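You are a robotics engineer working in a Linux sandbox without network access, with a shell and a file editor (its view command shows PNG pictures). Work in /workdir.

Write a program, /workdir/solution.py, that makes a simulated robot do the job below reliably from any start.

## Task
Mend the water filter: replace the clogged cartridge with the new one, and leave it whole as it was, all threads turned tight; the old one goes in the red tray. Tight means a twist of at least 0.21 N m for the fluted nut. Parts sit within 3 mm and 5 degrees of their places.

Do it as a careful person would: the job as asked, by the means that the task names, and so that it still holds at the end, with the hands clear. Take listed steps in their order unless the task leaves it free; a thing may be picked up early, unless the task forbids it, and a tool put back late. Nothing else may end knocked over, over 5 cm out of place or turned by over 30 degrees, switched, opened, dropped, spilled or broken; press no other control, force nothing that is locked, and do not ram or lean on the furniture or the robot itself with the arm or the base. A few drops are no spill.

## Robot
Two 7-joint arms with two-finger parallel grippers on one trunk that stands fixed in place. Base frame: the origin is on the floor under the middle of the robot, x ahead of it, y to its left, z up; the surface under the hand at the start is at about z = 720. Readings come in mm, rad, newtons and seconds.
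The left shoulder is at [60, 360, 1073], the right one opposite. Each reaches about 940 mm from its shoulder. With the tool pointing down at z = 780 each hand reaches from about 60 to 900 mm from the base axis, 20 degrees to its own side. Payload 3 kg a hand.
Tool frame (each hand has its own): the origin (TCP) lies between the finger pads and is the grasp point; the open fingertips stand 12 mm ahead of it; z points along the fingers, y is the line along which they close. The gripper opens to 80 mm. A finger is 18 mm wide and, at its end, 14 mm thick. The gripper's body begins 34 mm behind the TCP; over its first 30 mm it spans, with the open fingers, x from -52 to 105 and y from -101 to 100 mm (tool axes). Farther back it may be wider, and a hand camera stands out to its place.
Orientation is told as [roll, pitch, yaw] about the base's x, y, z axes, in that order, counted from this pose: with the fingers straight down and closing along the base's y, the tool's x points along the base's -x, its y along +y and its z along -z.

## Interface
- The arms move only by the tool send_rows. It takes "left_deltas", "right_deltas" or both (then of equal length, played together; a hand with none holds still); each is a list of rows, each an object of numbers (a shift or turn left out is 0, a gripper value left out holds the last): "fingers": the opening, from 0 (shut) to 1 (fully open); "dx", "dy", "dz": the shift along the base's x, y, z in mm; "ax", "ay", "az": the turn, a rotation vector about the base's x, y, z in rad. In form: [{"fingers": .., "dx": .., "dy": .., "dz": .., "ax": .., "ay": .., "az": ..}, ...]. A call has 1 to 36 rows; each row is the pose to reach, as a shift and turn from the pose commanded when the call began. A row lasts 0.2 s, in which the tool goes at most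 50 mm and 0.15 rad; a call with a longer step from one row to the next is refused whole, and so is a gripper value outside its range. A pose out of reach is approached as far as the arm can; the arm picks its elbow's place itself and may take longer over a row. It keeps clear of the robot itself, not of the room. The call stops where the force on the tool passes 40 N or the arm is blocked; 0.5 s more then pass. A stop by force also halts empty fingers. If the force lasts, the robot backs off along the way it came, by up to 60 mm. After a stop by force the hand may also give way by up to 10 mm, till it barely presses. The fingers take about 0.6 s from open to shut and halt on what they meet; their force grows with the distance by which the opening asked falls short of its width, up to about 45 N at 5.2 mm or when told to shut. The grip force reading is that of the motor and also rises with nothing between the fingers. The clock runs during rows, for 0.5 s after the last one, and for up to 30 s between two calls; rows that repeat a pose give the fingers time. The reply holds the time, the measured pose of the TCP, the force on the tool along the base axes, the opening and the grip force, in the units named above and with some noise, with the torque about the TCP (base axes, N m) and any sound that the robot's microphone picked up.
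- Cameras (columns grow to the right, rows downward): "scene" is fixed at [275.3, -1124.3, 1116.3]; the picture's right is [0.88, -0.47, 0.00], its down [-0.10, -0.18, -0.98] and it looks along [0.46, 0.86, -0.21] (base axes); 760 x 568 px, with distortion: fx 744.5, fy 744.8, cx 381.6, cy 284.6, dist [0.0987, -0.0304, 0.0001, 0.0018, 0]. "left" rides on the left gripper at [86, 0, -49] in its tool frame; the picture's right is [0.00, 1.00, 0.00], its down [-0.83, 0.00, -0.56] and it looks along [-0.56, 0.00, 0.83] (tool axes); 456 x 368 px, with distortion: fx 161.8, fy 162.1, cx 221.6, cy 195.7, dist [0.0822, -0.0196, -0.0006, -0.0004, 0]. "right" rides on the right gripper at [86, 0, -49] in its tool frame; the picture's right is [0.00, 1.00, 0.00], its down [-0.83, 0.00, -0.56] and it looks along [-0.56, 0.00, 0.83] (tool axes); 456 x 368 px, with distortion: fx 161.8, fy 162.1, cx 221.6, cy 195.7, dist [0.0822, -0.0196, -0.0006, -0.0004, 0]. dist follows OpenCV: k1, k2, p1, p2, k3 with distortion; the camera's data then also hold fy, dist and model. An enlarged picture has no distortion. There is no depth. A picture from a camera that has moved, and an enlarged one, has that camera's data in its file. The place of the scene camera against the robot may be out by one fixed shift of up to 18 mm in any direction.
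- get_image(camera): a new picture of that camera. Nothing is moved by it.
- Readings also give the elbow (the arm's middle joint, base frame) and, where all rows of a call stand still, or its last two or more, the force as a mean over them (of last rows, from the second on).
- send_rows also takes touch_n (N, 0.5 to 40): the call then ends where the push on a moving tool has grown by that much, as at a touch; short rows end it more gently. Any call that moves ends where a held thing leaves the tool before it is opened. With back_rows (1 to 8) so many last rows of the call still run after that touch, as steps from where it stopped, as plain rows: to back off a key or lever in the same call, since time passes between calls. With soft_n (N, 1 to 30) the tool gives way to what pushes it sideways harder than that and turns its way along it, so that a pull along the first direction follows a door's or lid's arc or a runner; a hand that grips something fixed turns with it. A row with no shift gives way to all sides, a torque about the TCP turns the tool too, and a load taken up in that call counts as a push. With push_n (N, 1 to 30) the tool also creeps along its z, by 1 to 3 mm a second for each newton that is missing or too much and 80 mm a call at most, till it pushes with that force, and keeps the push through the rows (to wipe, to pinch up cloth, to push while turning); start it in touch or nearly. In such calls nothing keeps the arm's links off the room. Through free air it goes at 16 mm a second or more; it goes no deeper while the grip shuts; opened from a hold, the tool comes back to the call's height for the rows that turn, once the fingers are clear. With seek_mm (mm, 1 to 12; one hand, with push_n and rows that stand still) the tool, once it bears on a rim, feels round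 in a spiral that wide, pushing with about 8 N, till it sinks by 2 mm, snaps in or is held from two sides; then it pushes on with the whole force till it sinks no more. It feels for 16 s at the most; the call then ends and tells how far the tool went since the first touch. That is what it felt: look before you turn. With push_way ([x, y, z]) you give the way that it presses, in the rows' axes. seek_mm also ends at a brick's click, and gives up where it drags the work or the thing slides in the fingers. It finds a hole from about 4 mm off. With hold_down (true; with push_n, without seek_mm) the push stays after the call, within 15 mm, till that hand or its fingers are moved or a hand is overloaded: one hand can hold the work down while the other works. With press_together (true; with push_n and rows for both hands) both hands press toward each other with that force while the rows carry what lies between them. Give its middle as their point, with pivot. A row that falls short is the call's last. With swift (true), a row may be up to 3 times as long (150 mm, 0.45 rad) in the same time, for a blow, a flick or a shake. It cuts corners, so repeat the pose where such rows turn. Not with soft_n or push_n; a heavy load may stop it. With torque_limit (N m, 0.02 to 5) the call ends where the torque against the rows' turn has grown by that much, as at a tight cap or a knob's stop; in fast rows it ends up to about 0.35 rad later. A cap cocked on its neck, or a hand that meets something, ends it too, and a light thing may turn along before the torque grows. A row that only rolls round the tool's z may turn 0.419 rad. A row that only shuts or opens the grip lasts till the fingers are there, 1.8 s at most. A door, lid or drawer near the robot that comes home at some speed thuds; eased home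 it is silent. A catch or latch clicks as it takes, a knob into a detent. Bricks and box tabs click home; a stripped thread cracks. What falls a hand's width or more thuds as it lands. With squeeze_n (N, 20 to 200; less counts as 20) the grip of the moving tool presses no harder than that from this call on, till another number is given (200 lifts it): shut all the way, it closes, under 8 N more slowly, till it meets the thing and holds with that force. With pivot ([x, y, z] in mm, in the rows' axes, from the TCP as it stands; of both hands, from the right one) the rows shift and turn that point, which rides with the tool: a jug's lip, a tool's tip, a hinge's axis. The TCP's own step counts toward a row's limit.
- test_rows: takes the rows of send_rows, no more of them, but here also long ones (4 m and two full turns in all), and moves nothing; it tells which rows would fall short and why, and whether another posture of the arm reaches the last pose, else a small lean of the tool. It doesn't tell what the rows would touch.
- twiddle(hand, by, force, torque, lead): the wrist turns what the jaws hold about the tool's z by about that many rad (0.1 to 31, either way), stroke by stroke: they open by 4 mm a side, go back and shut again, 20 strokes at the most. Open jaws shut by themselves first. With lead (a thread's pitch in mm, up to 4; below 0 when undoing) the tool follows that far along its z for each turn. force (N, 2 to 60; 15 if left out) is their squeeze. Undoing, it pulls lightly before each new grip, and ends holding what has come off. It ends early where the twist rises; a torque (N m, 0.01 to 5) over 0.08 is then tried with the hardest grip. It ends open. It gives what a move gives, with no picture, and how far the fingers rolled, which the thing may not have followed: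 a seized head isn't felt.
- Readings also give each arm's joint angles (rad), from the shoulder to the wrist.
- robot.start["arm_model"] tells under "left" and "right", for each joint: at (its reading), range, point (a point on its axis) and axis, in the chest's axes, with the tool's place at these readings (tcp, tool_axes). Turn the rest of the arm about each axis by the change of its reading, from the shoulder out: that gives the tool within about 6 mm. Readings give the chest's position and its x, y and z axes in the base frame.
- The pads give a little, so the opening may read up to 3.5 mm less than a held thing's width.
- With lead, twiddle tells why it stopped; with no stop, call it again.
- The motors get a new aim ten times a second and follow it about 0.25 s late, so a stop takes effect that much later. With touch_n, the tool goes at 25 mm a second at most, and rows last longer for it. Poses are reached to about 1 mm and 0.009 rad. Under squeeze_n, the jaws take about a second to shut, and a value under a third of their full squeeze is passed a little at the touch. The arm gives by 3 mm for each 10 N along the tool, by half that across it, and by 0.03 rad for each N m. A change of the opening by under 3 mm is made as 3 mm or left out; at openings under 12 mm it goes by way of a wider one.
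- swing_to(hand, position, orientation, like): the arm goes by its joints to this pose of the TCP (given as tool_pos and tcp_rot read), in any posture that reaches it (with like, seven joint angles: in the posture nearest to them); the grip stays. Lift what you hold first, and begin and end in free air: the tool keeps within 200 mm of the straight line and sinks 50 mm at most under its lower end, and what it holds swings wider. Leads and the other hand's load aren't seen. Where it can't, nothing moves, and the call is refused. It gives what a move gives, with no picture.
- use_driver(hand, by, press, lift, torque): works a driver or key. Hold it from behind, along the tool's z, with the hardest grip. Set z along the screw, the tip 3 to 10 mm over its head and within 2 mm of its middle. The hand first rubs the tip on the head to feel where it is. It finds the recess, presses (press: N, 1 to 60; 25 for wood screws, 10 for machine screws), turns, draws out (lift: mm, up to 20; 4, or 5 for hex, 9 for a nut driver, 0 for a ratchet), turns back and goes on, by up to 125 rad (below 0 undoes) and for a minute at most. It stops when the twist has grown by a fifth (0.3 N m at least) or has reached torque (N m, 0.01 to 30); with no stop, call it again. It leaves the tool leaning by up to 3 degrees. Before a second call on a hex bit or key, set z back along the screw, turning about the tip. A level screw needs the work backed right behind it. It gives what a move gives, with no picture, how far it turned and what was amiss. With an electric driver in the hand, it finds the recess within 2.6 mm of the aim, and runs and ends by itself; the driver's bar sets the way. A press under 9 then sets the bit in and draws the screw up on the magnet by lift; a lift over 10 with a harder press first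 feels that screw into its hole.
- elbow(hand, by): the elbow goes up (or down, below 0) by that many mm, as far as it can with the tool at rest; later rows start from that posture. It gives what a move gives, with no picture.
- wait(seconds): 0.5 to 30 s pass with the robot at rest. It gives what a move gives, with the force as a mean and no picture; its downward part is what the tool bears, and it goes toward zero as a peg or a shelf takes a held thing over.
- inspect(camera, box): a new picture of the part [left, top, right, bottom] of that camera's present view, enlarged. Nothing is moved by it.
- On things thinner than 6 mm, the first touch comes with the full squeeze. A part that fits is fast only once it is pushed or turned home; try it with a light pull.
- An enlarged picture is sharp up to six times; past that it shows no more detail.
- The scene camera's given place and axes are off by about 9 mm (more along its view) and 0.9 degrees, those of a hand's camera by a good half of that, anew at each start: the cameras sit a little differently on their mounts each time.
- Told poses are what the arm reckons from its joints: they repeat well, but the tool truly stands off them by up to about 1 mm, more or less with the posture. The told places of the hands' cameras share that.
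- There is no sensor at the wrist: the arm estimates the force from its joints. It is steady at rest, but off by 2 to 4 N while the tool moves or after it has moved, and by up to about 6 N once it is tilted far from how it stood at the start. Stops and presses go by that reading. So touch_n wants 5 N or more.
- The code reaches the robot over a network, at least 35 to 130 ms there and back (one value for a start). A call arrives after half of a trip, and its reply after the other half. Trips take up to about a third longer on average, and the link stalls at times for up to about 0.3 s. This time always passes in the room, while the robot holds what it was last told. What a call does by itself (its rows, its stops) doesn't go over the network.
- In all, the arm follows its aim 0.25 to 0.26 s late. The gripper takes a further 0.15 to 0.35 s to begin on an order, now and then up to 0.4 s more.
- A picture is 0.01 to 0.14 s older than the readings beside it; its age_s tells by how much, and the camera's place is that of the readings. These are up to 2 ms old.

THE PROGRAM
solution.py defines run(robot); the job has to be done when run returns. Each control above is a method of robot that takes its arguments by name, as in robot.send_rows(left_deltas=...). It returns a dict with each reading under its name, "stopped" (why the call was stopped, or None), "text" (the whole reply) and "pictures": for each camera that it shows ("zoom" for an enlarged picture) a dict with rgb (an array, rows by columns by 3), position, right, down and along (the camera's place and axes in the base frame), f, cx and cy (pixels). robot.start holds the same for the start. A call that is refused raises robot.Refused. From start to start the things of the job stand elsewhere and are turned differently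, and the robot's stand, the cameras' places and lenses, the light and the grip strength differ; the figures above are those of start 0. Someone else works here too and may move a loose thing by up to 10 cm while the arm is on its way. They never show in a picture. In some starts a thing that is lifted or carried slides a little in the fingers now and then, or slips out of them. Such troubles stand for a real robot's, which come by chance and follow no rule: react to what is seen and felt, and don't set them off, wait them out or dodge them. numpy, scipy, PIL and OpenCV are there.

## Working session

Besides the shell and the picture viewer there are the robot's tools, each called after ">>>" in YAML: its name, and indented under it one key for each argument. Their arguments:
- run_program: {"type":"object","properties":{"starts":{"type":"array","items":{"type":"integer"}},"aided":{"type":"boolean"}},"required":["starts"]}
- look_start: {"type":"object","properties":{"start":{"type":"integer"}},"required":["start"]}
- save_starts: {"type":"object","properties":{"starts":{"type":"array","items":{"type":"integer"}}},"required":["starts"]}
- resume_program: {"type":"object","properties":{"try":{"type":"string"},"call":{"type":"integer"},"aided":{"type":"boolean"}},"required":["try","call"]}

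Start 0 reads:
clock: 0.0
left_tool_pos: [596.9, 332.4, 1087.3]
left_tcp_rot: [0.0, 0.0, -0.002]
left_ft_force: [-0.1, 0.0, -0.1]
left_ft_torque: [0.01, -0.01, 0.0]
left_finger_gap: 80.0
left_grasp_force: 0.0
left_joint angles: [0.044, -0.042, 0.007, 2.077, 0.0, 1.107, 0.051]
left_elbow: [129.1, 355.9, 1392.0]
right_tool_pos: [587.1, -195.0, 1068.2]
right_tcp_rot: [0.0, 0.002, 0.0]
right_ft_force: [0.1, 0.0, -0.2]
right_ft_torque: [0.0, 0.04, -0.01]
right_finger_gap: 80.0
right_grasp_force: 0.0
right_joint angles: [0.229, 0.019, 0.075, 2.053, -0.002, 1.072, 0.304]
right_elbow: [144.0, -334.0, 1386.9]
chest position: [-0.0, 0.0, 1072.9]
chest axes: [[1.0, -0.0002, 0.0], [0.0002, 1.0, 0.0], [0.0, 0.0, 1.0]]
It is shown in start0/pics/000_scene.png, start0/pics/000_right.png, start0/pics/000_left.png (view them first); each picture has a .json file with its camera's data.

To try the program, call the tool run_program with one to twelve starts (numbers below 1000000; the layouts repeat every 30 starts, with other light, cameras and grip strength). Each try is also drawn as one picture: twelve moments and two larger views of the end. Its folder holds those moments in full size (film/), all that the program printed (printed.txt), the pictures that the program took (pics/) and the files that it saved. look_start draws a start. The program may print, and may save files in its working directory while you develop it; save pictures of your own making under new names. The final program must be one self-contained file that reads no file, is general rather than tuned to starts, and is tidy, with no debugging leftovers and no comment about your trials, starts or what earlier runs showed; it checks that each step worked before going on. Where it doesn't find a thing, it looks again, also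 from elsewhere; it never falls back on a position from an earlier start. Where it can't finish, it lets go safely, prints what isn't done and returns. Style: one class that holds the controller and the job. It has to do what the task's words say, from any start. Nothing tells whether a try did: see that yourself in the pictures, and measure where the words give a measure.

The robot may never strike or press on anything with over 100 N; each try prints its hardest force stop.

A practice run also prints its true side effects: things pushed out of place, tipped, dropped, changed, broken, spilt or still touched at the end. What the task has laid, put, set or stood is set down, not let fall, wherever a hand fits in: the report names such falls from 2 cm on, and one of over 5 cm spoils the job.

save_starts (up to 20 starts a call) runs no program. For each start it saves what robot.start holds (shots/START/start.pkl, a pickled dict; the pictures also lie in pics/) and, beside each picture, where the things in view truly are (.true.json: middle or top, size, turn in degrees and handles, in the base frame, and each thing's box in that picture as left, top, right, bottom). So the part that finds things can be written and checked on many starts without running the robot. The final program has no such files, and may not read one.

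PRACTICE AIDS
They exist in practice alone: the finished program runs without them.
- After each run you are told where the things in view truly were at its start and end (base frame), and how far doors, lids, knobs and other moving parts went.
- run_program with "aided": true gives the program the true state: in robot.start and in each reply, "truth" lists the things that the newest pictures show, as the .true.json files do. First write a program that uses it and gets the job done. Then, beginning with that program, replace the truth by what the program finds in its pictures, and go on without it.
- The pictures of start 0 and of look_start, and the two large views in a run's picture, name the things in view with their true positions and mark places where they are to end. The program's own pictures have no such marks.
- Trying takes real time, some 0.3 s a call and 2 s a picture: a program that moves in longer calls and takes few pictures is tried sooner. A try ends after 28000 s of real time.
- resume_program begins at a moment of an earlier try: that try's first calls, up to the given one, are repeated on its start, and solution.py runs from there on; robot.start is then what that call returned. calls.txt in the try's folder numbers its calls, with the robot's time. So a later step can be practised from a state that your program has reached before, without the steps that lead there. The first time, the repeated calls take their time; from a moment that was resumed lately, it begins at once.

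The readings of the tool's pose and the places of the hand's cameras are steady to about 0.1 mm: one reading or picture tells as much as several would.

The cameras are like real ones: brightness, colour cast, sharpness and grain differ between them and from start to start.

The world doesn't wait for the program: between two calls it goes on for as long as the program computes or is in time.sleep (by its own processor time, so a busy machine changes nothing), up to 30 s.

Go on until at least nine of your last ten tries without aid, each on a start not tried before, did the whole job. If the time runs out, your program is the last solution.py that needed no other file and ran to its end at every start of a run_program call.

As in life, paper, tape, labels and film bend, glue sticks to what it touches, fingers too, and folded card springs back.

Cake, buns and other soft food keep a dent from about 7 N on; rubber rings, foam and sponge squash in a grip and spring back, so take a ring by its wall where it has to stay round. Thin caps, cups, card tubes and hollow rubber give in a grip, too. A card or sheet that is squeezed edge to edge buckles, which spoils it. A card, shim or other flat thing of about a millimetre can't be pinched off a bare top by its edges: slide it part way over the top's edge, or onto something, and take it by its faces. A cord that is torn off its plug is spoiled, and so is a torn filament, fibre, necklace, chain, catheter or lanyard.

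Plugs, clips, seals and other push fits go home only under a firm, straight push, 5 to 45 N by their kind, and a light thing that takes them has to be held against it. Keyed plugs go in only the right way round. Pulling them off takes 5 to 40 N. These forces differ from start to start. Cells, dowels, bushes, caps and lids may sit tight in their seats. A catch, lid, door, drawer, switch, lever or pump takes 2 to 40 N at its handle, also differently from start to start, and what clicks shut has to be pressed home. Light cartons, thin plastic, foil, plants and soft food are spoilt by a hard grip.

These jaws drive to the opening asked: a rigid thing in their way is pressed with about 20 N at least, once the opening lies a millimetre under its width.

```bash
cd /workdir; ls -laR . | head -50; cat start0/pics/*.json; nproc; python3 -c "import cv2, scipy, numpy; print(cv2.__version__, scipy.__version__, numpy.__version__)"
```

```text
.:
total 16
drwxr-xr-x  4 agent agent 4096 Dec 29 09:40 .
drwxr-xr-x 22 root  root  4096 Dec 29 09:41 ..
drwxr-xr-x  2 agent agent 4096 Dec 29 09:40 pics
drwxr-xr-x  3 agent agent 4096 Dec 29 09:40 start0

./pics:
total 8
drwxr-xr-x 2 agent agent 4096 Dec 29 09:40 .
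drwxr-xr-x 4 agent agent 4096 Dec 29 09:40 ..

./start0:
total 12
drwxr-xr-x 3 agent agent 4096 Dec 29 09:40 .
drwxr-xr-x 4 agent agent 4096 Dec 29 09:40 ..
drwxr-xr-x 2 agent agent 4096 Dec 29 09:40 pics

./start0/pics:
total 1108
drwxr-xr-x 2 agent agent   4096 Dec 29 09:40 .
drwxr-xr-x 3 agent agent   4096 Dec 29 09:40 ..
-rw-r--r-- 1 agent agent    274 Jan  1  1970 000_left.json
-rw-r--r-- 1 agent agent 244914 Jan  1  1970 000_left.png
-rw-r--r-- 1 agent agent    274 Jan  1  1970 000_right.json
-rw-r--r-- 1 agent agent 226556 Jan  1  1970 000_right.png
-rw-r--r-- 1 agent agent    275 Jan  1  1970 000_scene.json
-rw-r--r-- 1 agent agent 635282 Jan  1  1970 000_scene.png
{"position": [510.6, 332.6, 1136.4], "right": [0.0018, 1.0, -0.0003], "down": [0.8271, -0.0013, 0.5621], "along": [0.5621, -0.0012, -0.8271], "f": 161.8, "cx": 221.6, "cy": 195.7, "fy": 162.1, "dist": [0.0822, -0.0196, -0.0006, -0.0004, 0], "model": "radial", "age_s": 0.03}{"position": [501.5, -194.5, 1117.3], "right": [0.001, 1.0, -0.001], "down": [0.8279, -0.0003, 0.5609], "along": [0.5609, -0.0013, -0.8279], "f": 161.8, "cx": 221.6, "cy": 195.7, "fy": 162.1, "dist": [0.0822, -0.0196, -0.0006, -0.0004, 0], "model": "radial", "age_s": 0.025}{"position": [275.3, -1124.3, 1116.3], "right": [0.8812, -0.4728, 0.0], "down": [-0.097, -0.1808, -0.9787], "along": [0.4627, 0.8624, -0.2052], "f": 744.5, "cx": 381.6, "cy": 284.6, "fy": 744.8, "dist": [0.0987, -0.0304, 0.0001, 0.0018, 0], "model": "radial", "age_s": 0.088}2
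4.12.0 1.16.1 2.3.5
```

View /workdir/start0/pics/000_scene.png

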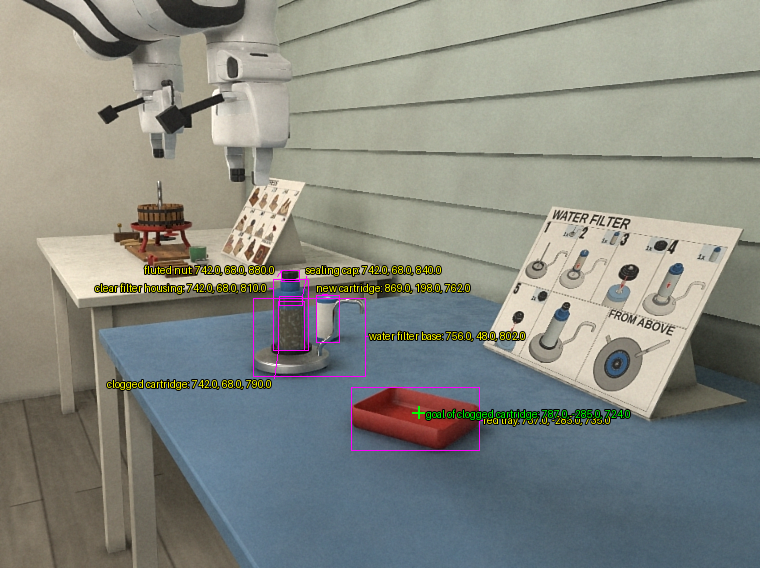

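View /workdir/start0/pics/000_right.png

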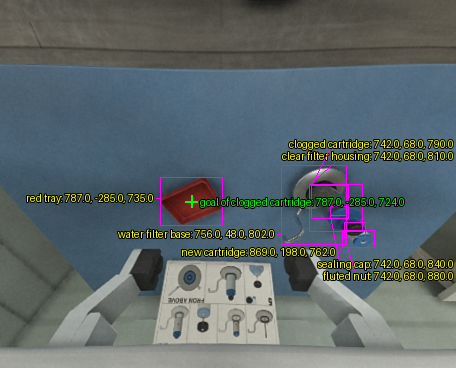

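View /workdir/start0/pics/000_left.png

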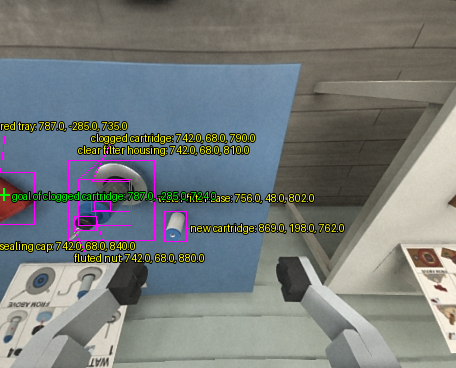

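>>> save_starts:
  starts: [0,1,2,3,4,5,6,7,8,9,10,11,12,13,14,15,16,17,18,19]

```text
shots/0: start.pkl, pics/000_scene.true.json, pics/000_right.true.json, pics/000_left.true.json
shots/1: start.pkl, pics/000_scene.true.json, pics/000_right.true.json, pics/000_left.true.json
shots/2: start.pkl, pics/000_scene.true.json, pics/000_right.true.json, pics/000_left.true.json
shots/3: start.pkl, pics/000_scene.true.json, pics/000_right.true.json, pics/000_left.true.json
shots/4: start.pkl, pics/000_scene.true.json, pics/000_right.true.json, pics/000_left.true.json
shots/5: start.pkl, pics/000_scene.true.json, pics/000_right.true.json, pics/000_left.true.json
shots/6: start.pkl, pics/000_scene.true.json, pics/000_right.true.json, pics/000_left.true.json
shots/7: start.pkl, pics/000_scene.true.json, pics/000_right.true.json, pics/000_left.true.json
shots/8: start.pkl, pics/000_scene.true.json, pics/000_right.true.json, pics/000_left.true.json
shots/9: start.pkl, pics/000_scene.true.json, pics/000_right.true.json, pics/000_left.true.json
shots/10: start.pkl, pics/000_scene.true.json, pics/000_right.true.json, pics/000_left.true.json
shots/11: start.pkl, pics/000_scene.true.json, pics/000_right.true.json, pics/000_left.true.json
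shots/12: start.pkl, pics/000_scene.true.json, pics/000_right.true.json, pics/000_left.true.json
shots/13: start.pkl, pics/000_scene.true.json, pics/000_right.true.json, pics/000_left.true.json
shots/14: start.pkl, pics/000_scene.true.json, pics/000_right.true.json, pics/000_left.true.json
shots/15: start.pkl, pics/000_scene.true.json, pics/000_right.true.json, pics/000_left.true.json
shots/16: start.pkl, pics/000_scene.true.json, pics/000_right.true.json, pics/000_left.true.json
shots/17: start.pkl, pics/000_scene.true.json, pics/000_right.true.json, pics/000_left.true.json
shots/18: start.pkl, pics/000_scene.true.json, pics/000_right.true.json, pics/000_left.true.json
shots/19: start.pkl, pics/000_scene.true.json, pics/000_right.true.json, pics/000_left.true.json
```

```bash
cd /workdir; ls shots/0 shots/0/pics; cat shots/0/pics/000_scene.true.json; echo; python3 -c "
import pickle
d=pickle.load(open('shots/0/start.pkl','rb'))
for k,v in d.items():
    if k=='pictures':
        for c,p in v.items(): print(c,{a:(b if a!='rgb' else b.shape) for a,b in p.items()})
    else: print(k,':',v)
"
```

```text
shots/0:
pics
start.pkl

shots/0/pics:
000_left.json
000_left.png
000_left.true.json
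000_right.json
000_right.png
000_right.true.json
000_scene.json
000_scene.png
000_scene.true.json
{"time_s": 0.0, "things": [{"name": "water filter base", "centre": [756.0, 48.0, 802.0], "size": [182.0, 162.0, 164.0], "yaw": -88.0, "tilt": 0, "foot_top_z": [720.0, 884.0], "box": [253, 298, 365, 376]}, {"name": "new cartridge", "centre": [869.0, 198.0, 762.0], "size": [44.0, 44.0, 85.0], "yaw": 126.0, "tilt": 0, "foot_top_z": [720.0, 805.0], "box": [316, 295, 339, 342]}, {"name": "sealing cap", "centre": [742.0, 68.0, 840.0], "size": [38.0, 38.0, 14.0], "yaw": -88.0, "tilt": 0, "foot_top_z": [833.0, 847.0], "box": [279, 296, 302, 305]}, {"name": "clear filter housing", "centre": [742.0, 68.0, 810.0], "size": [58.0, 58.0, 124.0], "yaw": -88.0, "tilt": 0, "foot_top_z": [748.0, 872.0], "box": [273, 279, 308, 350]}, {"name": "fluted nut", "centre": [742.0, 68.0, 880.0], "size": [30.0, 30.0, 17.0], "yaw": -88.0, "tilt": 0, "foot_top_z": [872.0, 889.0], "box": [281, 270, 299, 281]}, {"name": "clogged cartridge", "centre": [742.0, 68.0, 790.0], "size": [44.0, 44.0, 85.0], "yaw": -88.0, "tilt": 0, "foot_top_z": [748.0, 833.0], "box": [278, 301, 304, 350]}, {"name": "scrap", "top": [787.0, -285.0, 724.0], "size": [144.0, 104.0], "yaw": -63.0}, {"name": "red tray", "centre": [787.0, -285.0, 735.0], "size": [150.0, 110.0, 30.0], "yaw": -63.0, "tilt": 0, "foot_top_z": [720.0, 750.0], "box": [351, 387, 479, 450]}]}
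stopped : None
text : clock: 0.0
left_tool_pos: [596.9, 332.4, 1087.3]
left_tcp_rot: [0.0, 0.0, -0.002]
left_ft_force: [-0.1, 0.0, -0.1]
left_ft_torque: [0.01, -0.01, 0.0]
left_finger_gap: 80.0
left_grasp_force: 0.0
left_joint angles: [0.044, -0.042, 0.007, 2.077, 0.0, 1.107, 0.051]
left_elbow: [129.1, 355.9, 1392.0]
right_tool_pos: [587.1, -195.0, 1068.2]
right_tcp_rot: [0.0, 0.002, 0.0]
right_ft_force: [0.1, 0.0, -0.2]
right_ft_torque: [0.0, 0.04, -0.01]
right_finger_gap: 80.0
right_grasp_force: 0.0
right_joint angles: [0.229, 0.019, 0.075, 2.053, -0.002, 1.072, 0.304]
right_elbow: [144.0, -334.0, 1386.9]
chest position: [-0.0, 0.0, 1072.9]
chest axes: [[1.0, -0.0002, 0.0], [0.0002, 1.0, 0.0], [0.0, 0.0, 1.0]]
clock : 0.0
left_tool_pos : [596.9, 332.4, 1087.3]
left_tcp_rot : [0.0, 0.0, -0.002]
left_ft_force : [-0.1, 0.0, -0.1]
left_ft_torque : [0.01, -0.01, 0.0]
left_finger_gap : 80.0
left_grasp_force : 0.0
left_joint angles : [0.044, -0.042, 0.007, 2.077, 0.0, 1.107, 0.051]
left_elbow : [129.1, 355.9, 1392.0]
right_tool_pos : [587.1, -195.0, 1068.2]
right_tcp_rot : [0.0, 0.002, 0.0]
right_ft_force : [0.1, 0.0, -0.2]
right_ft_torque : [0.0, 0.04, -0.01]
right_finger_gap : 80.0
right_grasp_force : 0.0
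right_joint angles : [0.229, 0.019, 0.075, 2.053, -0.002, 1.072, 0.304]
right_elbow : [144.0, -334.0, 1386.9]
chest position : [-0.0, 0.0, 1072.9]
chest axes : [[1.0, -0.0002, 0.0], [0.0002, 1.0, 0.0], [0.0, 0.0, 1.0]]
scene {'position': array([  275.3, -1124.3,  1116.3]), 'right': array([ 0.8812, -0.4728,  0.    ]), 'down': array([-0.097 , -0.1808, -0.9787]), 'along': array([ 0.4627,  0.8624, -0.2052]), 'f': 744.5, 'cx': 381.6, 'cy': 284.6, 'fy': 744.8, 'dist': array([ 0.0987, -0.0304,  0.0001,  0.0018,  0.    ]), 'model': 'radial', 'age_s': 0.088, 'rgb': (568, 760, 3)}
right {'position': array([ 501.5, -194.5, 1117.3]), 'right': array([ 0.001,  1.   , -0.001]), 'down': array([ 8.279e-01, -3.000e-04,  5.609e-01]), 'along': array([ 0.5609, -0.0013, -0.8279]), 'f': 161.8, 'cx': 221.6, 'cy': 195.7, 'fy': 162.1, 'dist': array([ 0.0822, -0.0196, -0.0006, -0.0004,  0.    ]), 'model': 'radial', 'age_s': 0.025, 'rgb': (368, 456, 3)}
left {'position': array([ 510.6,  332.6, 1136.4]), 'right': array([ 1.8e-03,  1.0e+00, -3.0e-04]), 'down': array([ 0.8271, -0.0013,  0.5621]), 'along': array([ 0.5621, -0.0012, -0.8271]), 'f': 161.8, 'cx': 221.6, 'cy': 195.7, 'fy': 162.1, 'dist': array([ 0.0822, -0.0196, -0.0006, -0.0004,  0.    ]), 'model': 'radial', 'age_s': 0.03, 'rgb': (368, 456, 3)}
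arm_model : {'left': {'at': [0.04346, -0.04224, 0.00733, 2.07659, 0.00017, 1.10724, 0.05009], 'range': [[-2.86234, 2.86234], [-1.72788, 1.72788], [-2.86234, 2.86234], [0.10472, 3.03687], [-2.86234, 2.86234], [-0.57596, 3.12414], [-3.64774, 2.07694]], 'point': [[60.0, 360.0, 0.0], [60.0, 360.0, 0.0], [46.7, 360.6, 315.7], [129.0, 356.4, 319.2], [508.9, 337.1, 221.3], [508.9, 337.1, 221.3], [596.8, 332.6, 114.3]], 'axis': [[0.0, 0.0, -1.0], [0.0435, 0.9991, 0.0], [0.0422, -0.0018, -0.9991], [0.0508, 0.9987, 0.0003], [-0.8934, 0.0453, 0.447], [0.0508, 0.9987, 0.0002], [-0.0001, -0.0002, 1.0]], 'slides': [False, False, False, False, False, False, False], 'tcp': [596.8, 332.7, 14.3], 'tool_axes': [[-1.0, 0.0008, -0.0001], [0.0008, 1.0, 0.0002], [0.0001, 0.0002, -1.0]]}, 'right': {'at': [0.22916, 0.01833, 0.0747, 2.05321, -0.00122, 1.07163, 0.30439], 'range': [[-2.86234, 2.86234], [-1.72788, 1.72788], [-2.86234, 2.86234], [0.10472, 3.03687], [-2.86234, 2.86234], [-0.57596, 3.12414], [-3.64774, 2.07694]], 'point': [[60.0, -360.0, 0.0], [60.0, -360.0, 0.0], [65.7, -358.7, 315.9], [144.4, -334.0, 314.4], [503.5, -221.2, 202.5], [503.5, -221.2, 202.5], [587.3, -194.8, 95.3]], 'axis': [[0.0, 0.0, 1.0], [-0.2271, 0.9739, 0.0], [0.0179, 0.0042, 0.9998], [-0.2993, 0.9542, 0.0014], [0.8369, 0.2632, -0.48], [-0.2998, 0.954, 0.0003], [-0.0015, -0.0002, -1.0]], 'slides': [False, False, False, False, False, False, False], 'tcp': [587.2, -194.8, -4.7], 'tool_axes': [[-1.0, 0.0, 0.0015], [0.0, 1.0, -0.0002], [-0.0015, -0.0002, -1.0]]}}
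```

>>> save_starts:
  starts: [20,21,22,23,24,25,26,27,28,29]

```text
shots/20: start.pkl, pics/000_scene.true.json, pics/000_right.true.json, pics/000_left.true.json
shots/21: start.pkl, pics/000_scene.true.json, pics/000_right.true.json, pics/000_left.true.json
shots/22: start.pkl, pics/000_scene.true.json, pics/000_right.true.json, pics/000_left.true.json
shots/23: start.pkl, pics/000_scene.true.json, pics/000_right.true.json, pics/000_left.true.json
shots/24: start.pkl, pics/000_scene.true.json, pics/000_right.true.json, pics/000_left.true.json
shots/25: start.pkl, pics/000_scene.true.json, pics/000_right.true.json, pics/000_left.true.json
shots/26: start.pkl, pics/000_scene.true.json, pics/000_right.true.json, pics/000_left.true.json
shots/27: start.pkl, pics/000_scene.true.json, pics/000_right.true.json, pics/000_left.true.json
shots/28: start.pkl, pics/000_scene.true.json, pics/000_right.true.json, pics/000_left.true.json
shots/29: start.pkl, pics/000_scene.true.json, pics/000_right.true.json, pics/000_left.true.json
```

```bash
cd /workdir; cat > tab.py <<'E'
import json,pickle,sys,glob
for s in range(30):
    try: d=pickle.load(open(f'shots/{s}/start.pkl','rb'))
    except: continue
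    T={}
    for c in ('scene','left','right'):
        for t in json.load(open(f'shots/{s}/pics/000_{c}.true.json'))['things']: T[t['name']]=t
    print(s,'L',d['left_tool_pos'],d['left_tcp_rot'],'R',d['right_tool_pos'],d['right_tcp_rot'],'chest',d['chest position'], 'cam',d['pictures']['scene']['position'])
    for n,t in T.items():
        if n!='scrap': print('     ',n,t['centre'],t['size'],t['yaw'],t.get('foot_top_z'))
E
python3 tab.py
```

```text
0 L [596.9, 332.4, 1087.3] [0.0, 0.0, -0.002] R [587.1, -195.0, 1068.2] [0.0, 0.002, 0.0] chest [-0.0, 0.0, 1072.9] cam [  275.3 -1124.3  1116.3]
      water filter base [756.0, 48.0, 802.0] [182.0, 162.0, 164.0] -88.0 [720.0, 884.0]
      new cartridge [869.0, 198.0, 762.0] [44.0, 44.0, 85.0] 126.0 [720.0, 805.0]
      sealing cap [742.0, 68.0, 840.0] [38.0, 38.0, 14.0] -88.0 [833.0, 847.0]
      clear filter housing [742.0, 68.0, 810.0] [58.0, 58.0, 124.0] -88.0 [748.0, 872.0]
      fluted nut [742.0, 68.0, 880.0] [30.0, 30.0, 17.0] -88.0 [872.0, 889.0]
      clogged cartridge [742.0, 68.0, 790.0] [44.0, 44.0, 85.0] -88.0 [748.0, 833.0]
      red tray [787.0, -285.0, 735.0] [150.0, 110.0, 30.0] -63.0 [720.0, 750.0]
1 L [616.1, 314.8, 1144.5] [0.0, 0.0, 0.0] R [553.9, -245.3, 1067.8] [0.0, 0.0, -0.002] chest [-0.1, -0.0, 1073.1] cam [  254.7 -1121.9  1291.3]
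      water filter base [737.0, 3.0, 802.0] [182.0, 162.0, 164.0] -61.0 [720.0, 884.0]
      new cartridge [909.0, 130.0, 762.0] [44.0, 44.0, 85.0] -104.0 [720.0, 805.0]
      sealing cap [715.0, 14.0, 840.0] [38.0, 38.0, 14.0] -61.0 [833.0, 847.0]
      clear filter housing [715.0, 14.0, 810.0] [58.0, 58.0, 124.0] -61.0 [748.0, 872.0]
      fluted nut [715.0, 14.0, 880.0] [30.0, 30.0, 17.0] -61.0 [872.0, 889.0]
      clogged cartridge [715.0, 14.0, 790.0] [44.0, 44.0, 85.0] -61.0 [748.0, 833.0]
2 L [493.4, 342.5, 1042.8] [0.0, 0.002, 0.0] R [646.6, -146.7, 1141.8] [0.0, 0.0, 0.0] chest [0.1, -0.0, 1073.0] cam [ 605.2 -222.2 1793.6]
      water filter base [690.0, 226.0, 802.0] [182.0, 162.0, 164.0] -147.0 [720.0, 884.0]
      new cartridge [885.0, 171.0, 762.0] [44.0, 44.0, 85.0] -115.0 [720.0, 805.0]
      sealing cap [700.0, 248.0, 840.0] [38.0, 38.0, 14.0] -147.0 [833.0, 847.0]
      clear filter housing [700.0, 248.0, 810.0] [58.0, 58.0, 124.0] -147.0 [748.0, 872.0]
      fluted nut [700.0, 248.0, 880.0] [30.0, 30.0, 17.0] -147.0 [872.0, 889.0]
      clogged cartridge [700.0, 248.0, 790.0] [44.0, 44.0, 85.0] -147.0 [748.0, 833.0]
3 L [643.2, 239.8, 1088.7] [0.0, 0.0, -0.002] R [496.2, -190.4, 1059.5] [0.0, 0.0, -0.002] chest [0.0, -0.1, 1072.8] cam [  189.9 -1475.8  1278.4]
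      water filter base [776.0, -49.0, 802.0] [182.0, 162.0, 164.0] -55.0 [720.0, 884.0]
      new cartridge [762.0, 216.0, 762.0] [44.0, 44.0, 85.0] 99.0 [720.0, 805.0]
      sealing cap [754.0, -40.0, 840.0] [38.0, 38.0, 14.0] -55.0 [833.0, 847.0]
      clear filter housing [754.0, -40.0, 810.0] [58.0, 58.0, 124.0] -55.0 [748.0, 872.0]
      fluted nut [754.0, -40.0, 880.0] [30.0, 30.0, 17.0] -55.0 [872.0, 889.0]
      clogged cartridge [754.0, -40.0, 790.0] [44.0, 44.0, 85.0] -55.0 [748.0, 833.0]
      red tray [707.0, -292.0, 735.0] [150.0, 110.0, 30.0] -61.0 [720.0, 750.0]
4 L [554.2, 281.4, 1128.8] [-0.002, 0.0, -0.002] R [519.9, -227.9, 1078.9] [0.0, 0.0, -0.002] chest [0.2, 0.0, 1073.0] cam [  335.3 -1122.1  1111.8]
      water filter base [774.0, 23.0, 802.0] [182.0, 162.0, 164.0] -99.0 [720.0, 884.0]
      new cartridge [780.0, 348.0, 762.0] [44.0, 44.0, 85.0] 137.0 [720.0, 805.0]
      sealing cap [764.0, 45.0, 840.0] [38.0, 38.0, 14.0] -99.0 [833.0, 847.0]
      clear filter housing [764.0, 45.0, 810.0] [58.0, 58.0, 124.0] -99.0 [748.0, 872.0]
      fluted nut [764.0, 45.0, 880.0] [30.0, 30.0, 17.0] -99.0 [872.0, 889.0]
      clogged cartridge [764.0, 45.0, 790.0] [44.0, 44.0, 85.0] -99.0 [748.0, 833.0]
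      red tray [686.0, -281.0, 735.0] [150.0, 110.0, 30.0] -62.0 [720.0, 750.0]
5 L [469.5, 304.9, 1076.3] [0.0, 0.0, 0.002] R [537.0, -154.0, 1147.8] [0.0, 0.0, 0.0] chest [0.0, -0.1, 1073.0] cam [ 227.8 -570.3 1143. ]
      water filter base [741.0, 154.0, 802.0] [182.0, 162.0, 164.0] -106.0 [720.0, 884.0]
      new cartridge [927.0, 265.0, 762.0] [44.0, 44.0, 85.0] 29.0 [720.0, 805.0]
      sealing cap [734.0, 177.0, 840.0] [38.0, 38.0, 14.0] -106.0 [833.0, 847.0]
      clear filter housing [734.0, 177.0, 810.0] [58.0, 58.0, 124.0] -106.0 [748.0, 872.0]
      fluted nut [734.0, 177.0, 880.0] [30.0, 30.0, 17.0] -106.0 [872.0, 889.0]
      clogged cartridge [734.0, 177.0, 790.0] [44.0, 44.0, 85.0] -106.0 [748.0, 833.0]
6 L [573.6, 324.9, 1130.1] [0.0, 0.0, 0.0] R [528.8, -189.9, 1112.4] [0.0, 0.0, 0.0] chest [0.1, 0.1, 1073.0] cam [ 572.3 -693.9 1226. ]
      water filter base [753.0, 95.0, 802.0] [182.0, 162.0, 164.0] -105.0 [720.0, 884.0]
      new cartridge [796.0, 254.0, 762.0] [44.0, 44.0, 85.0] -137.0 [720.0, 805.0]
      sealing cap [746.0, 118.0, 840.0] [38.0, 38.0, 14.0] -105.0 [833.0, 847.0]
      clear filter housing [746.0, 118.0, 810.0] [58.0, 58.0, 124.0] -105.0 [748.0, 872.0]
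      fluted nut [746.0, 118.0, 880.0] [30.0, 30.0, 17.0] -105.0 [872.0, 889.0]
      clogged cartridge [746.0, 118.0, 790.0] [44.0, 44.0, 85.0] -105.0 [748.0, 833.0]
      red tray [721.0, -152.0, 735.0] [150.0, 110.0, 30.0] -96.0 [720.0, 750.0]
7 L [617.6, 171.1, 1052.3] [0.0, 0.002, 0.0] R [597.4, -354.1, 1146.8] [0.0, 0.0, 0.0] chest [-0.0, -0.0, 1073.0] cam [ 258.  -858.7 1135.3]
      water filter base [749.0, -76.0, 802.0] [182.0, 162.0, 164.0] -75.0 [720.0, 884.0]
      new cartridge [911.0, 72.0, 762.0] [44.0, 44.0, 85.0] 148.0 [720.0, 805.0]
      sealing cap [731.0, -60.0, 840.0] [38.0, 38.0, 14.0] -75.0 [833.0, 847.0]
      clear filter housing [731.0, -60.0, 810.0] [58.0, 58.0, 124.0] -75.0 [748.0, 872.0]
      fluted nut [731.0, -60.0, 880.0] [30.0, 30.0, 17.0] -75.0 [872.0, 889.0]
      clogged cartridge [731.0, -60.0, 790.0] [44.0, 44.0, 85.0] -75.0 [748.0, 833.0]
      red tray [704.0, -343.0, 735.0] [150.0, 110.0, 30.0] -93.0 [720.0, 750.0]
8 L [600.6, 211.9, 1128.8] [0.0, -0.002, 0.0] R [433.6, -285.4, 1125.1] [-0.002, 0.0, 0.0] chest [0.2, -0.0, 1073.1] cam [  472.  -1094.   1069.9]
      water filter base [797.0, -57.0, 802.0] [182.0, 162.0, 164.0] -65.0 [720.0, 884.0]
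      new cartridge [643.0, 1.0, 762.0] [44.0, 44.0, 85.0] 7.0 [720.0, 805.0]
      sealing cap [776.0, -44.0, 840.0] [38.0, 38.0, 14.0] -65.0 [833.0, 847.0]
      clear filter housing [776.0, -44.0, 810.0] [58.0, 58.0, 124.0] -65.0 [748.0, 872.0]
      fluted nut [776.0, -44.0, 880.0] [30.0, 30.0, 17.0] -65.0 [872.0, 889.0]
      clogged cartridge [776.0, -44.0, 790.0] [44.0, 44.0, 85.0] -65.0 [748.0, 833.0]
9 L [472.5, 297.5, 1060.6] [0.0, 0.0, 0.0] R [484.6, -199.3, 1044.8] [0.0, 0.0, 0.0] chest [0.0, -0.0, 1073.0] cam [ 336.7 -838.7 1210.3]
      water filter base [816.0, 94.0, 802.0] [182.0, 162.0, 164.0] -97.0 [720.0, 884.0]
      new cartridge [600.0, 198.0, 762.0] [44.0, 44.0, 85.0] -101.0 [720.0, 805.0]
      sealing cap [805.0, 116.0, 840.0] [38.0, 38.0, 14.0] -97.0 [833.0, 847.0]
      clear filter housing [805.0, 116.0, 810.0] [58.0, 58.0, 124.0] -97.0 [748.0, 872.0]
      fluted nut [805.0, 116.0, 880.0] [30.0, 30.0, 17.0] -97.0 [872.0, 889.0]
      clogged cartridge [805.0, 116.0, 790.0] [44.0, 44.0, 85.0] -97.0 [748.0, 833.0]
      red tray [763.0, -204.0, 735.0] [150.0, 110.0, 30.0] -111.0 [720.0, 750.0]
10 L [593.9, 309.8, 1143.6] [-0.002, 0.0, 0.0] R [558.8, -218.0, 1056.2] [0.0, 0.0, 0.0] chest [-0.1, 0.1, 1072.8] cam [ -76.2 -943.2 1126.3]
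      water filter base [810.0, 67.0, 802.0] [182.0, 162.0, 164.0] -94.0 [720.0, 884.0]
      new cartridge [813.0, 270.0, 762.0] [44.0, 44.0, 85.0] -16.0 [720.0, 805.0]
      sealing cap [798.0, 88.0, 840.0] [38.0, 38.0, 14.0] -94.0 [833.0, 847.0]
      clear filter housing [798.0, 88.0, 810.0] [58.0, 58.0, 124.0] -94.0 [748.0, 872.0]
      fluted nut [798.0, 88.0, 880.0] [30.0, 30.0, 17.0] -94.0 [872.0, 889.0]
      clogged cartridge [798.0, 88.0, 790.0] [44.0, 44.0, 85.0] -94.0 [748.0, 833.0]
      red tray [727.0, -355.0, 735.0] [150.0, 110.0, 30.0] -128.0 [720.0, 750.0]
11 L [591.0, 250.5, 1117.2] [-0.002, 0.001, 0.0] R [578.4, -206.0, 1140.8] [0.0, 0.0, 0.0] chest [0.1, 0.0, 1072.9] cam [ 874.8  840.5 1102.5]
      water filter base [787.0, -25.0, 802.0] [182.0, 162.0, 164.0] -43.0 [720.0, 884.0]
      new cartridge [730.0, 259.0, 762.0] [44.0, 44.0, 85.0] 77.0 [720.0, 805.0]
      sealing cap [764.0, -20.0, 840.0] [38.0, 38.0, 14.0] -43.0 [833.0, 847.0]
      clear filter housing [764.0, -20.0, 810.0] [58.0, 58.0, 124.0] -43.0 [748.0, 872.0]
      fluted nut [764.0, -20.0, 880.0] [30.0, 30.0, 17.0] -43.0 [872.0, 889.0]
      clogged cartridge [764.0, -20.0, 790.0] [44.0, 44.0, 85.0] -43.0 [748.0, 833.0]
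12 L [578.3, 151.1, 1124.0] [0.0, 0.0, 0.0] R [519.3, -365.3, 1139.8] [0.0, 0.002, 0.0] chest [0.0, 0.0, 1073.0] cam [  110.6 -1060.9  1388.6]
      water filter base [762.0, -116.0, 802.0] [182.0, 162.0, 164.0] -131.0 [720.0, 884.0]
      new cartridge [859.0, 78.0, 762.0] [44.0, 44.0, 85.0] -143.0 [720.0, 805.0]
      sealing cap [765.0, -92.0, 840.0] [38.0, 38.0, 14.0] -131.0 [833.0, 847.0]
      clear filter housing [765.0, -92.0, 810.0] [58.0, 58.0, 124.0] -131.0 [748.0, 872.0]
      fluted nut [765.0, -92.0, 880.0] [30.0, 30.0, 17.0] -131.0 [872.0, 889.0]
      clogged cartridge [765.0, -92.0, 790.0] [44.0, 44.0, 85.0] -131.0 [748.0, 833.0]
13 L [602.5, 256.1, 1130.3] [0.0, 0.0, -0.002] R [563.3, -222.3, 1145.1] [0.0, 0.0, 0.0] chest [-0.0, 0.2, 1073.1] cam [ 380.2 -816.5 1086.4]
      water filter base [805.0, -16.0, 802.0] [182.0, 162.0, 164.0] -38.0 [720.0, 884.0]
      new cartridge [721.0, 289.0, 762.0] [44.0, 44.0, 85.0] -176.0 [720.0, 805.0]
      sealing cap [781.0, -14.0, 840.0] [38.0, 38.0, 14.0] -38.0 [833.0, 847.0]
      clear filter housing [781.0, -14.0, 810.0] [58.0, 58.0, 124.0] -38.0 [748.0, 872.0]
      fluted nut [781.0, -14.0, 880.0] [30.0, 30.0, 17.0] -38.0 [872.0, 889.0]
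      clogged cartridge [781.0, -14.0, 790.0] [44.0, 44.0, 85.0] -38.0 [748.0, 833.0]
14 L [563.8, 267.8, 1090.0] [0.0, 0.0, 0.0] R [578.1, -144.2, 1090.3] [0.0, -0.002, 0.0] chest [0.1, 0.0, 1073.0] cam [ 496.7 -835.4 1197.6]
      water filter base [795.0, 66.0, 802.0] [182.0, 162.0, 164.0] -97.0 [720.0, 884.0]
      new cartridge [663.0, 290.0, 762.0] [44.0, 44.0, 85.0] 77.0 [720.0, 805.0]
      sealing cap [785.0, 88.0, 840.0] [38.0, 38.0, 14.0] -97.0 [833.0, 847.0]
      clear filter housing [785.0, 88.0, 810.0] [58.0, 58.0, 124.0] -97.0 [748.0, 872.0]
      fluted nut [785.0, 88.0, 880.0] [30.0, 30.0, 17.0] -97.0 [872.0, 889.0]
      clogged cartridge [785.0, 88.0, 790.0] [44.0, 44.0, 85.0] -97.0 [748.0, 833.0]
15 L [541.0, 146.7, 1118.4] [0.0, 0.002, -0.002] R [621.0, -305.4, 1099.0] [0.0, 0.0, -0.002] chest [0.2, 0.2, 1073.2] cam [   49.6 -1031.8  1174.2]
      water filter base [759.0, -41.0, 802.0] [182.0, 162.0, 164.0] -46.0 [720.0, 884.0]
      new cartridge [820.0, 168.0, 762.0] [44.0, 44.0, 85.0] -21.0 [720.0, 805.0]
      sealing cap [736.0, -35.0, 840.0] [38.0, 38.0, 14.0] -46.0 [833.0, 847.0]
      clear filter housing [736.0, -35.0, 810.0] [58.0, 58.0, 124.0] -46.0 [748.0, 872.0]
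      fluted nut [736.0, -35.0, 880.0] [30.0, 30.0, 17.0] -46.0 [872.0, 889.0]
      clogged cartridge [736.0, -35.0, 790.0] [44.0, 44.0, 85.0] -46.0 [748.0, 833.0]
      red tray [736.0, -313.0, 735.0] [150.0, 110.0, 30.0] -74.0 [720.0, 750.0]
16 L [535.9, 299.6, 1051.7] [0.0, 0.0, 0.0] R [625.0, -126.9, 1054.0] [0.0, 0.0, 0.0] chest [-0.3, 0.0, 1072.8] cam [ 669.  -798.8 1125.5]
      water filter base [738.0, 74.0, 802.0] [182.0, 162.0, 164.0] -109.0 [720.0, 884.0]
      new cartridge [816.0, 236.0, 762.0] [44.0, 44.0, 85.0] -128.0 [720.0, 805.0]
      sealing cap [733.0, 98.0, 840.0] [38.0, 38.0, 14.0] -109.0 [833.0, 847.0]
      clear filter housing [733.0, 98.0, 810.0] [58.0, 58.0, 124.0] -109.0 [748.0, 872.0]
      fluted nut [733.0, 98.0, 880.0] [30.0, 30.0, 17.0] -109.0 [872.0, 889.0]
      clogged cartridge [733.0, 98.0, 790.0] [44.0, 44.0, 85.0] -109.0 [748.0, 833.0]
      red tray [783.0, -202.0, 735.0] [150.0, 110.0, 30.0] -63.0 [720.0, 750.0]
17 L [599.1, 240.9, 1115.7] [0.0, 0.0, 0.0] R [552.2, -314.8, 1046.0] [0.0, 0.0, 0.0] chest [-0.1, -0.2, 1073.1] cam [ 270.4 -739.9 1055.2]
      water filter base [761.0, -26.0, 802.0] [182.0, 162.0, 164.0] -48.0 [720.0, 884.0]
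      new cartridge [764.0, 221.0, 762.0] [44.0, 44.0, 85.0] -36.0 [720.0, 805.0]
      sealing cap [738.0, -20.0, 840.0] [38.0, 38.0, 14.0] -48.0 [833.0, 847.0]
      clear filter housing [738.0, -20.0, 810.0] [58.0, 58.0, 124.0] -48.0 [748.0, 872.0]
      fluted nut [738.0, -20.0, 880.0] [30.0, 30.0, 17.0] -48.0 [872.0, 889.0]
      clogged cartridge [738.0, -20.0, 790.0] [44.0, 44.0, 85.0] -48.0 [748.0, 833.0]
      red tray [660.0, -296.0, 735.0] [150.0, 110.0, 30.0] -68.0 [720.0, 750.0]
18 L [550.6, 163.6, 1046.5] [0.0, 0.0, 0.0] R [614.9, -277.0, 1130.2] [0.0, 0.0, 0.0] chest [-0.2, 0.0, 1073.1] cam [ -200.8 -1334.8  1304.4]
      water filter base [717.0, -3.0, 802.0] [182.0, 162.0, 164.0] -26.0 [720.0, 884.0]
      new cartridge [675.0, 197.0, 762.0] [44.0, 44.0, 85.0] 112.0 [720.0, 805.0]
      sealing cap [693.0, -6.0, 840.0] [38.0, 38.0, 14.0] -26.0 [833.0, 847.0]
      clear filter housing [693.0, -6.0, 810.0] [58.0, 58.0, 124.0] -26.0 [748.0, 872.0]
      fluted nut [693.0, -6.0, 880.0] [30.0, 30.0, 17.0] -26.0 [872.0, 889.0]
      clogged cartridge [693.0, -6.0, 790.0] [44.0, 44.0, 85.0] -26.0 [748.0, 833.0]
      red tray [717.0, -319.0, 735.0] [150.0, 110.0, 30.0] -95.0 [720.0, 750.0]
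19 L [579.7, 296.0, 1080.7] [0.002, -0.002, -0.002] R [562.4, -134.2, 1091.3] [0.0, 0.0, 0.0] chest [0.1, 0.0, 1073.1] cam [ -39.7  843.8 1128.9]
      water filter base [803.0, 74.0, 802.0] [182.0, 162.0, 164.0] -34.0 [720.0, 884.0]
      new cartridge [744.0, 272.0, 762.0] [44.0, 44.0, 85.0] 27.0 [720.0, 805.0]
      sealing cap [779.0, 74.0, 840.0] [38.0, 38.0, 14.0] -34.0 [833.0, 847.0]
      clear filter housing [779.0, 74.0, 810.0] [58.0, 58.0, 124.0] -34.0 [748.0, 872.0]
      fluted nut [779.0, 74.0, 880.0] [30.0, 30.0, 17.0] -34.0 [872.0, 889.0]
      clogged cartridge [779.0, 74.0, 790.0] [44.0, 44.0, 85.0] -34.0 [748.0, 833.0]
      red tray [741.0, -222.0, 735.0] [150.0, 110.0, 30.0] -82.0 [720.0, 750.0]
20 L [531.8, 226.9, 1108.2] [0.0, -0.002, 0.0] R [646.3, -251.6, 1072.7] [0.0, 0.0, 0.0] chest [-0.0, -0.1, 1073.2] cam [ 208.7  535.5 1163.9]
      water filter base [813.0, 65.0, 802.0] [182.0, 162.0, 164.0] -40.0 [720.0, 884.0]
      new cartridge [658.0, 240.0, 762.0] [44.0, 44.0, 85.0] 39.0 [720.0, 805.0]
      sealing cap [789.0, 68.0, 840.0] [38.0, 38.0, 14.0] -40.0 [833.0, 847.0]
      clear filter housing [789.0, 68.0, 810.0] [58.0, 58.0, 124.0] -40.0 [748.0, 872.0]
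      fluted nut [789.0, 68.0, 880.0] [30.0, 30.0, 17.0] -40.0 [872.0, 889.0]
      clogged cartridge [789.0, 68.0, 790.0] [44.0, 44.0, 85.0] -40.0 [748.0, 833.0]
      red tray [745.0, -349.0, 735.0] [150.0, 110.0, 30.0] -114.0 [720.0, 750.0]
21 L [600.8, 201.6, 1082.7] [0.0, -0.002, -0.002] R [568.4, -249.5, 1090.6] [0.0, 0.0, 0.0] chest [0.1, -0.0, 1073.1] cam [ 267.  -771.  1097.1]
      water filter base [738.0, -9.0, 802.0] [182.0, 162.0, 164.0] -54.0 [720.0, 884.0]
      new cartridge [676.0, 235.0, 762.0] [44.0, 44.0, 85.0] 59.0 [720.0, 805.0]
      sealing cap [715.0, 0.0, 840.0] [38.0, 38.0, 14.0] -54.0 [833.0, 847.0]
      clear filter housing [715.0, 0.0, 810.0] [58.0, 58.0, 124.0] -54.0 [748.0, 872.0]
      fluted nut [715.0, 0.0, 880.0] [30.0, 30.0, 17.0] -54.0 [872.0, 889.0]
      clogged cartridge [715.0, 0.0, 790.0] [44.0, 44.0, 85.0] -54.0 [748.0, 833.0]
      red tray [734.0, -311.0, 735.0] [150.0, 110.0, 30.0] -112.0 [720.0, 750.0]
22 L [586.4, 328.9, 1142.7] [0.0, 0.0, -0.002] R [498.2, -165.3, 1078.7] [0.002, 0.0, -0.004] chest [0.1, 0.1, 1073.1] cam [ 425.2 -886.2 1204.5]
      water filter base [803.0, 180.0, 802.0] [182.0, 162.0, 164.0] -126.0 [720.0, 884.0]
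      new cartridge [795.0, -86.0, 762.0] [44.0, 44.0, 85.0] 79.0 [720.0, 805.0]
      sealing cap [804.0, 204.0, 840.0] [38.0, 38.0, 14.0] -126.0 [833.0, 847.0]
      clear filter housing [804.0, 204.0, 810.0] [58.0, 58.0, 124.0] -126.0 [748.0, 872.0]
      fluted nut [804.0, 204.0, 880.0] [30.0, 30.0, 17.0] -126.0 [872.0, 889.0]
      clogged cartridge [804.0, 204.0, 790.0] [44.0, 44.0, 85.0] -126.0 [748.0, 833.0]
23 L [613.2, 262.9, 1147.0] [0.0, -0.002, -0.002] R [625.6, -254.4, 1109.1] [0.0, 0.0, -0.002] chest [0.1, 0.0, 1072.9] cam [ 844.3 -904.4 1237.7]
      water filter base [724.0, 46.0, 802.0] [182.0, 162.0, 164.0] -104.0 [720.0, 884.0]
      new cartridge [739.0, 216.0, 762.0] [44.0, 44.0, 85.0] -109.0 [720.0, 805.0]
      sealing cap [716.0, 69.0, 840.0] [38.0, 38.0, 14.0] -104.0 [833.0, 847.0]
      clear filter housing [716.0, 69.0, 810.0] [58.0, 58.0, 124.0] -104.0 [748.0, 872.0]
      fluted nut [716.0, 69.0, 880.0] [30.0, 30.0, 17.0] -104.0 [872.0, 889.0]
      clogged cartridge [716.0, 69.0, 790.0] [44.0, 44.0, 85.0] -104.0 [748.0, 833.0]
      red tray [839.0, -292.0, 735.0] [150.0, 110.0, 30.0] -94.0 [720.0, 750.0]
24 L [496.6, 183.9, 1093.8] [0.0, 0.0, 0.0] R [556.1, -209.8, 1092.3] [0.0, 0.0, 0.0] chest [-0.1, 0.0, 1073.0] cam [ 393.1  672.8 1050.9]
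      water filter base [760.0, 18.0, 802.0] [182.0, 162.0, 164.0] -53.0 [720.0, 884.0]
      new cartridge [875.0, 215.0, 762.0] [44.0, 44.0, 85.0] 45.0 [720.0, 805.0]
      sealing cap [738.0, 26.0, 840.0] [38.0, 38.0, 14.0] -53.0 [833.0, 847.0]
      clear filter housing [738.0, 26.0, 810.0] [58.0, 58.0, 124.0] -53.0 [748.0, 872.0]
      fluted nut [738.0, 26.0, 880.0] [30.0, 30.0, 17.0] -53.0 [872.0, 889.0]
      clogged cartridge [738.0, 26.0, 790.0] [44.0, 44.0, 85.0] -53.0 [748.0, 833.0]
      red tray [789.0, -298.0, 735.0] [150.0, 110.0, 30.0] -77.0 [720.0, 750.0]
25 L [648.8, 220.1, 1109.5] [0.0, 0.002, 0.0] R [475.9, -250.6, 1110.8] [-0.002, 0.0, -0.002] chest [0.0, 0.0, 1073.0] cam [ 504.1 -919.6 1112.2]
      water filter base [751.0, -14.0, 802.0] [182.0, 162.0, 164.0] -137.0 [720.0, 884.0]
      new cartridge [683.0, 230.0, 762.0] [44.0, 44.0, 85.0] 148.0 [720.0, 805.0]
      sealing cap [757.0, 9.0, 840.0] [38.0, 38.0, 14.0] -137.0 [833.0, 847.0]
      clear filter housing [757.0, 9.0, 810.0] [58.0, 58.0, 124.0] -137.0 [748.0, 872.0]
      fluted nut [757.0, 9.0, 880.0] [30.0, 30.0, 17.0] -137.0 [872.0, 889.0]
      clogged cartridge [757.0, 9.0, 790.0] [44.0, 44.0, 85.0] -137.0 [748.0, 833.0]
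      red tray [695.0, -276.0, 735.0] [150.0, 110.0, 30.0] -78.0 [720.0, 750.0]
26 L [622.6, 260.5, 1081.8] [0.0, 0.0, -0.002] R [546.7, -277.4, 1074.2] [0.0, 0.0, -0.002] chest [-0.0, -0.0, 1073.0] cam [ 208.6 -707.1 1100.5]
      water filter base [738.0, -39.0, 802.0] [182.0, 162.0, 164.0] -98.0 [720.0, 884.0]
      new cartridge [812.0, 169.0, 762.0] [44.0, 44.0, 85.0] 134.0 [720.0, 805.0]
      sealing cap [728.0, -17.0, 840.0] [38.0, 38.0, 14.0] -98.0 [833.0, 847.0]
      clear filter housing [728.0, -17.0, 810.0] [58.0, 58.0, 124.0] -98.0 [748.0, 872.0]
      fluted nut [728.0, -17.0, 880.0] [30.0, 30.0, 17.0] -98.0 [872.0, 889.0]
      clogged cartridge [728.0, -17.0, 790.0] [44.0, 44.0, 85.0] -98.0 [748.0, 833.0]
27 L [535.7, 338.8, 1046.5] [0.0, 0.0, 0.0] R [549.3, -231.8, 1151.2] [0.0, 0.0, 0.0] chest [-0.2, 0.1, 1073.1] cam [ 411.  -689.1 1144. ]
      water filter base [782.0, 69.0, 802.0] [182.0, 162.0, 164.0] -113.0 [720.0, 884.0]
      new cartridge [709.0, 237.0, 762.0] [44.0, 44.0, 85.0] 66.0 [720.0, 805.0]
      sealing cap [778.0, 93.0, 840.0] [38.0, 38.0, 14.0] -113.0 [833.0, 847.0]
      clear filter housing [778.0, 93.0, 810.0] [58.0, 58.0, 124.0] -113.0 [748.0, 872.0]
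      fluted nut [778.0, 93.0, 880.0] [30.0, 30.0, 17.0] -113.0 [872.0, 889.0]
      clogged cartridge [778.0, 93.0, 790.0] [44.0, 44.0, 85.0] -113.0 [748.0, 833.0]
28 L [446.3, 289.7, 1049.9] [0.0, 0.0, 0.0] R [639.5, -250.8, 1083.0] [0.0, 0.0, 0.0] chest [0.2, 0.1, 1072.8] cam [ 202.6 -689.  1074.9]
      water filter base [794.0, 80.0, 802.0] [182.0, 162.0, 164.0] -94.0 [720.0, 884.0]
      new cartridge [823.0, 227.0, 762.0] [44.0, 44.0, 85.0] -87.0 [720.0, 805.0]
      sealing cap [782.0, 101.0, 840.0] [38.0, 38.0, 14.0] -94.0 [833.0, 847.0]
      clear filter housing [782.0, 101.0, 810.0] [58.0, 58.0, 124.0] -94.0 [748.0, 872.0]
      fluted nut [782.0, 101.0, 880.0] [30.0, 30.0, 17.0] -94.0 [872.0, 889.0]
      clogged cartridge [782.0, 101.0, 790.0] [44.0, 44.0, 85.0] -94.0 [748.0, 833.0]
      red tray [707.0, -258.0, 735.0] [150.0, 110.0, 30.0] -86.0 [720.0, 750.0]
29 L [573.4, 291.9, 1076.8] [0.0, -0.002, -0.002] R [593.9, -95.9, 1126.9] [0.0, 0.0, 0.0] chest [-0.2, -0.2, 1073.0] cam [ 339.3 -821.1 1092.2]
      water filter base [677.0, 122.0, 802.0] [182.0, 162.0, 164.0] -103.0 [720.0, 884.0]
      new cartridge [733.0, 282.0, 762.0] [44.0, 44.0, 85.0] -8.0 [720.0, 805.0]
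      sealing cap [668.0, 145.0, 840.0] [38.0, 38.0, 14.0] -103.0 [833.0, 847.0]
      clear filter housing [668.0, 145.0, 810.0] [58.0, 58.0, 124.0] -103.0 [748.0, 872.0]
      fluted nut [668.0, 145.0, 880.0] [30.0, 30.0, 17.0] -103.0 [872.0, 889.0]
      clogged cartridge [668.0, 145.0, 790.0] [44.0, 44.0, 85.0] -103.0 [748.0, 833.0]
```

```bash
cd /workdir; cat > mont.py <<'E'
import cv2,numpy as np,sys,pickle
def mont(ims,cols,w=None):
    if w: ims=[cv2.resize(i,(w,int(i.shape[0]*w/i.shape[1])),interpolation=cv2.INTER_AREA) for i in ims]
    H=max(i.shape[0] for i in ims);W=max(i.shape[1] for i in ims)
    rows=(len(ims)+cols-1)//cols
    o=np.zeros((rows*H,cols*W,3),np.uint8)
    for k,i in enumerate(ims): o[k//cols*H:k//cols*H+i.shape[0],k%cols*W:k%cols*W+i.shape[1]]=i
    return o
if __name__=='__main__':
  for b in range(2):
    ims=[]
    for s in range(15*b,15*b+15):
        i=pickle.load(open(f'shots/{s}/start.pkl','rb'))['pictures']['scene']['rgb'][...,::-1].copy()
        cv2.putText(i,str(s),(10,40),0,1.4,(0,255,255),3); ims.append(i)
    cv2.imwrite(f'pics/m{b}.png',mont(ims,4,480))
E
python3 mont.py; for s in 1 2 5; do python3 -c "
import json
for c in ('scene','left','right'):
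  print([ (t['name'],t.get('top')) for t in json.load(open('shots/$s/pics/000_%s.true.json'%c))['things']])"; done
```

```text
[('water filter base', None), ('new cartridge', None), ('sealing cap', None), ('clear filter housing', None), ('fluted nut', None), ('clogged cartridge', None), ('scrap', [838.0, -334.0, 724.0])]
[('water filter base', None), ('new cartridge', None), ('sealing cap', None), ('clear filter housing', None), ('fluted nut', None), ('clogged cartridge', None), ('scrap', [838.0, -334.0, 724.0])]
[('water filter base', None), ('new cartridge', None), ('sealing cap', None), ('clear filter housing', None), ('fluted nut', None), ('clogged cartridge', None), ('scrap', [838.0, -334.0, 724.0])]
[('water filter base', None), ('new cartridge', None), ('sealing cap', None), ('clear filter housing', None), ('fluted nut', None), ('clogged cartridge', None), ('scrap', [833.0, -208.0, 724.0])]
[('water filter base', None), ('new cartridge', None), ('sealing cap', None), ('clear filter housing', None), ('fluted nut', None), ('clogged cartridge', None), ('scrap', [833.0, -208.0, 724.0])]
[('water filter base', None), ('new cartridge', None), ('sealing cap', None), ('clear filter housing', None), ('fluted nut', None), ('clogged cartridge', None), ('scrap', [833.0, -208.0, 724.0])]
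[('water filter base', None), ('new cartridge', None), ('sealing cap', None), ('clear filter housing', None), ('fluted nut', None), ('clogged cartridge', None), ('scrap', [790.0, -169.0, 724.0])]
[('water filter base', None), ('new cartridge', None), ('sealing cap', None), ('clear filter housing', None), ('fluted nut', None), ('clogged cartridge', None), ('scrap', [790.0, -169.0, 724.0])]
[('water filter base', None), ('new cartridge', None), ('sealing cap', None), ('clear filter housing', None), ('fluted nut', None), ('clogged cartridge', None), ('scrap', [790.0, -169.0, 724.0])]
```

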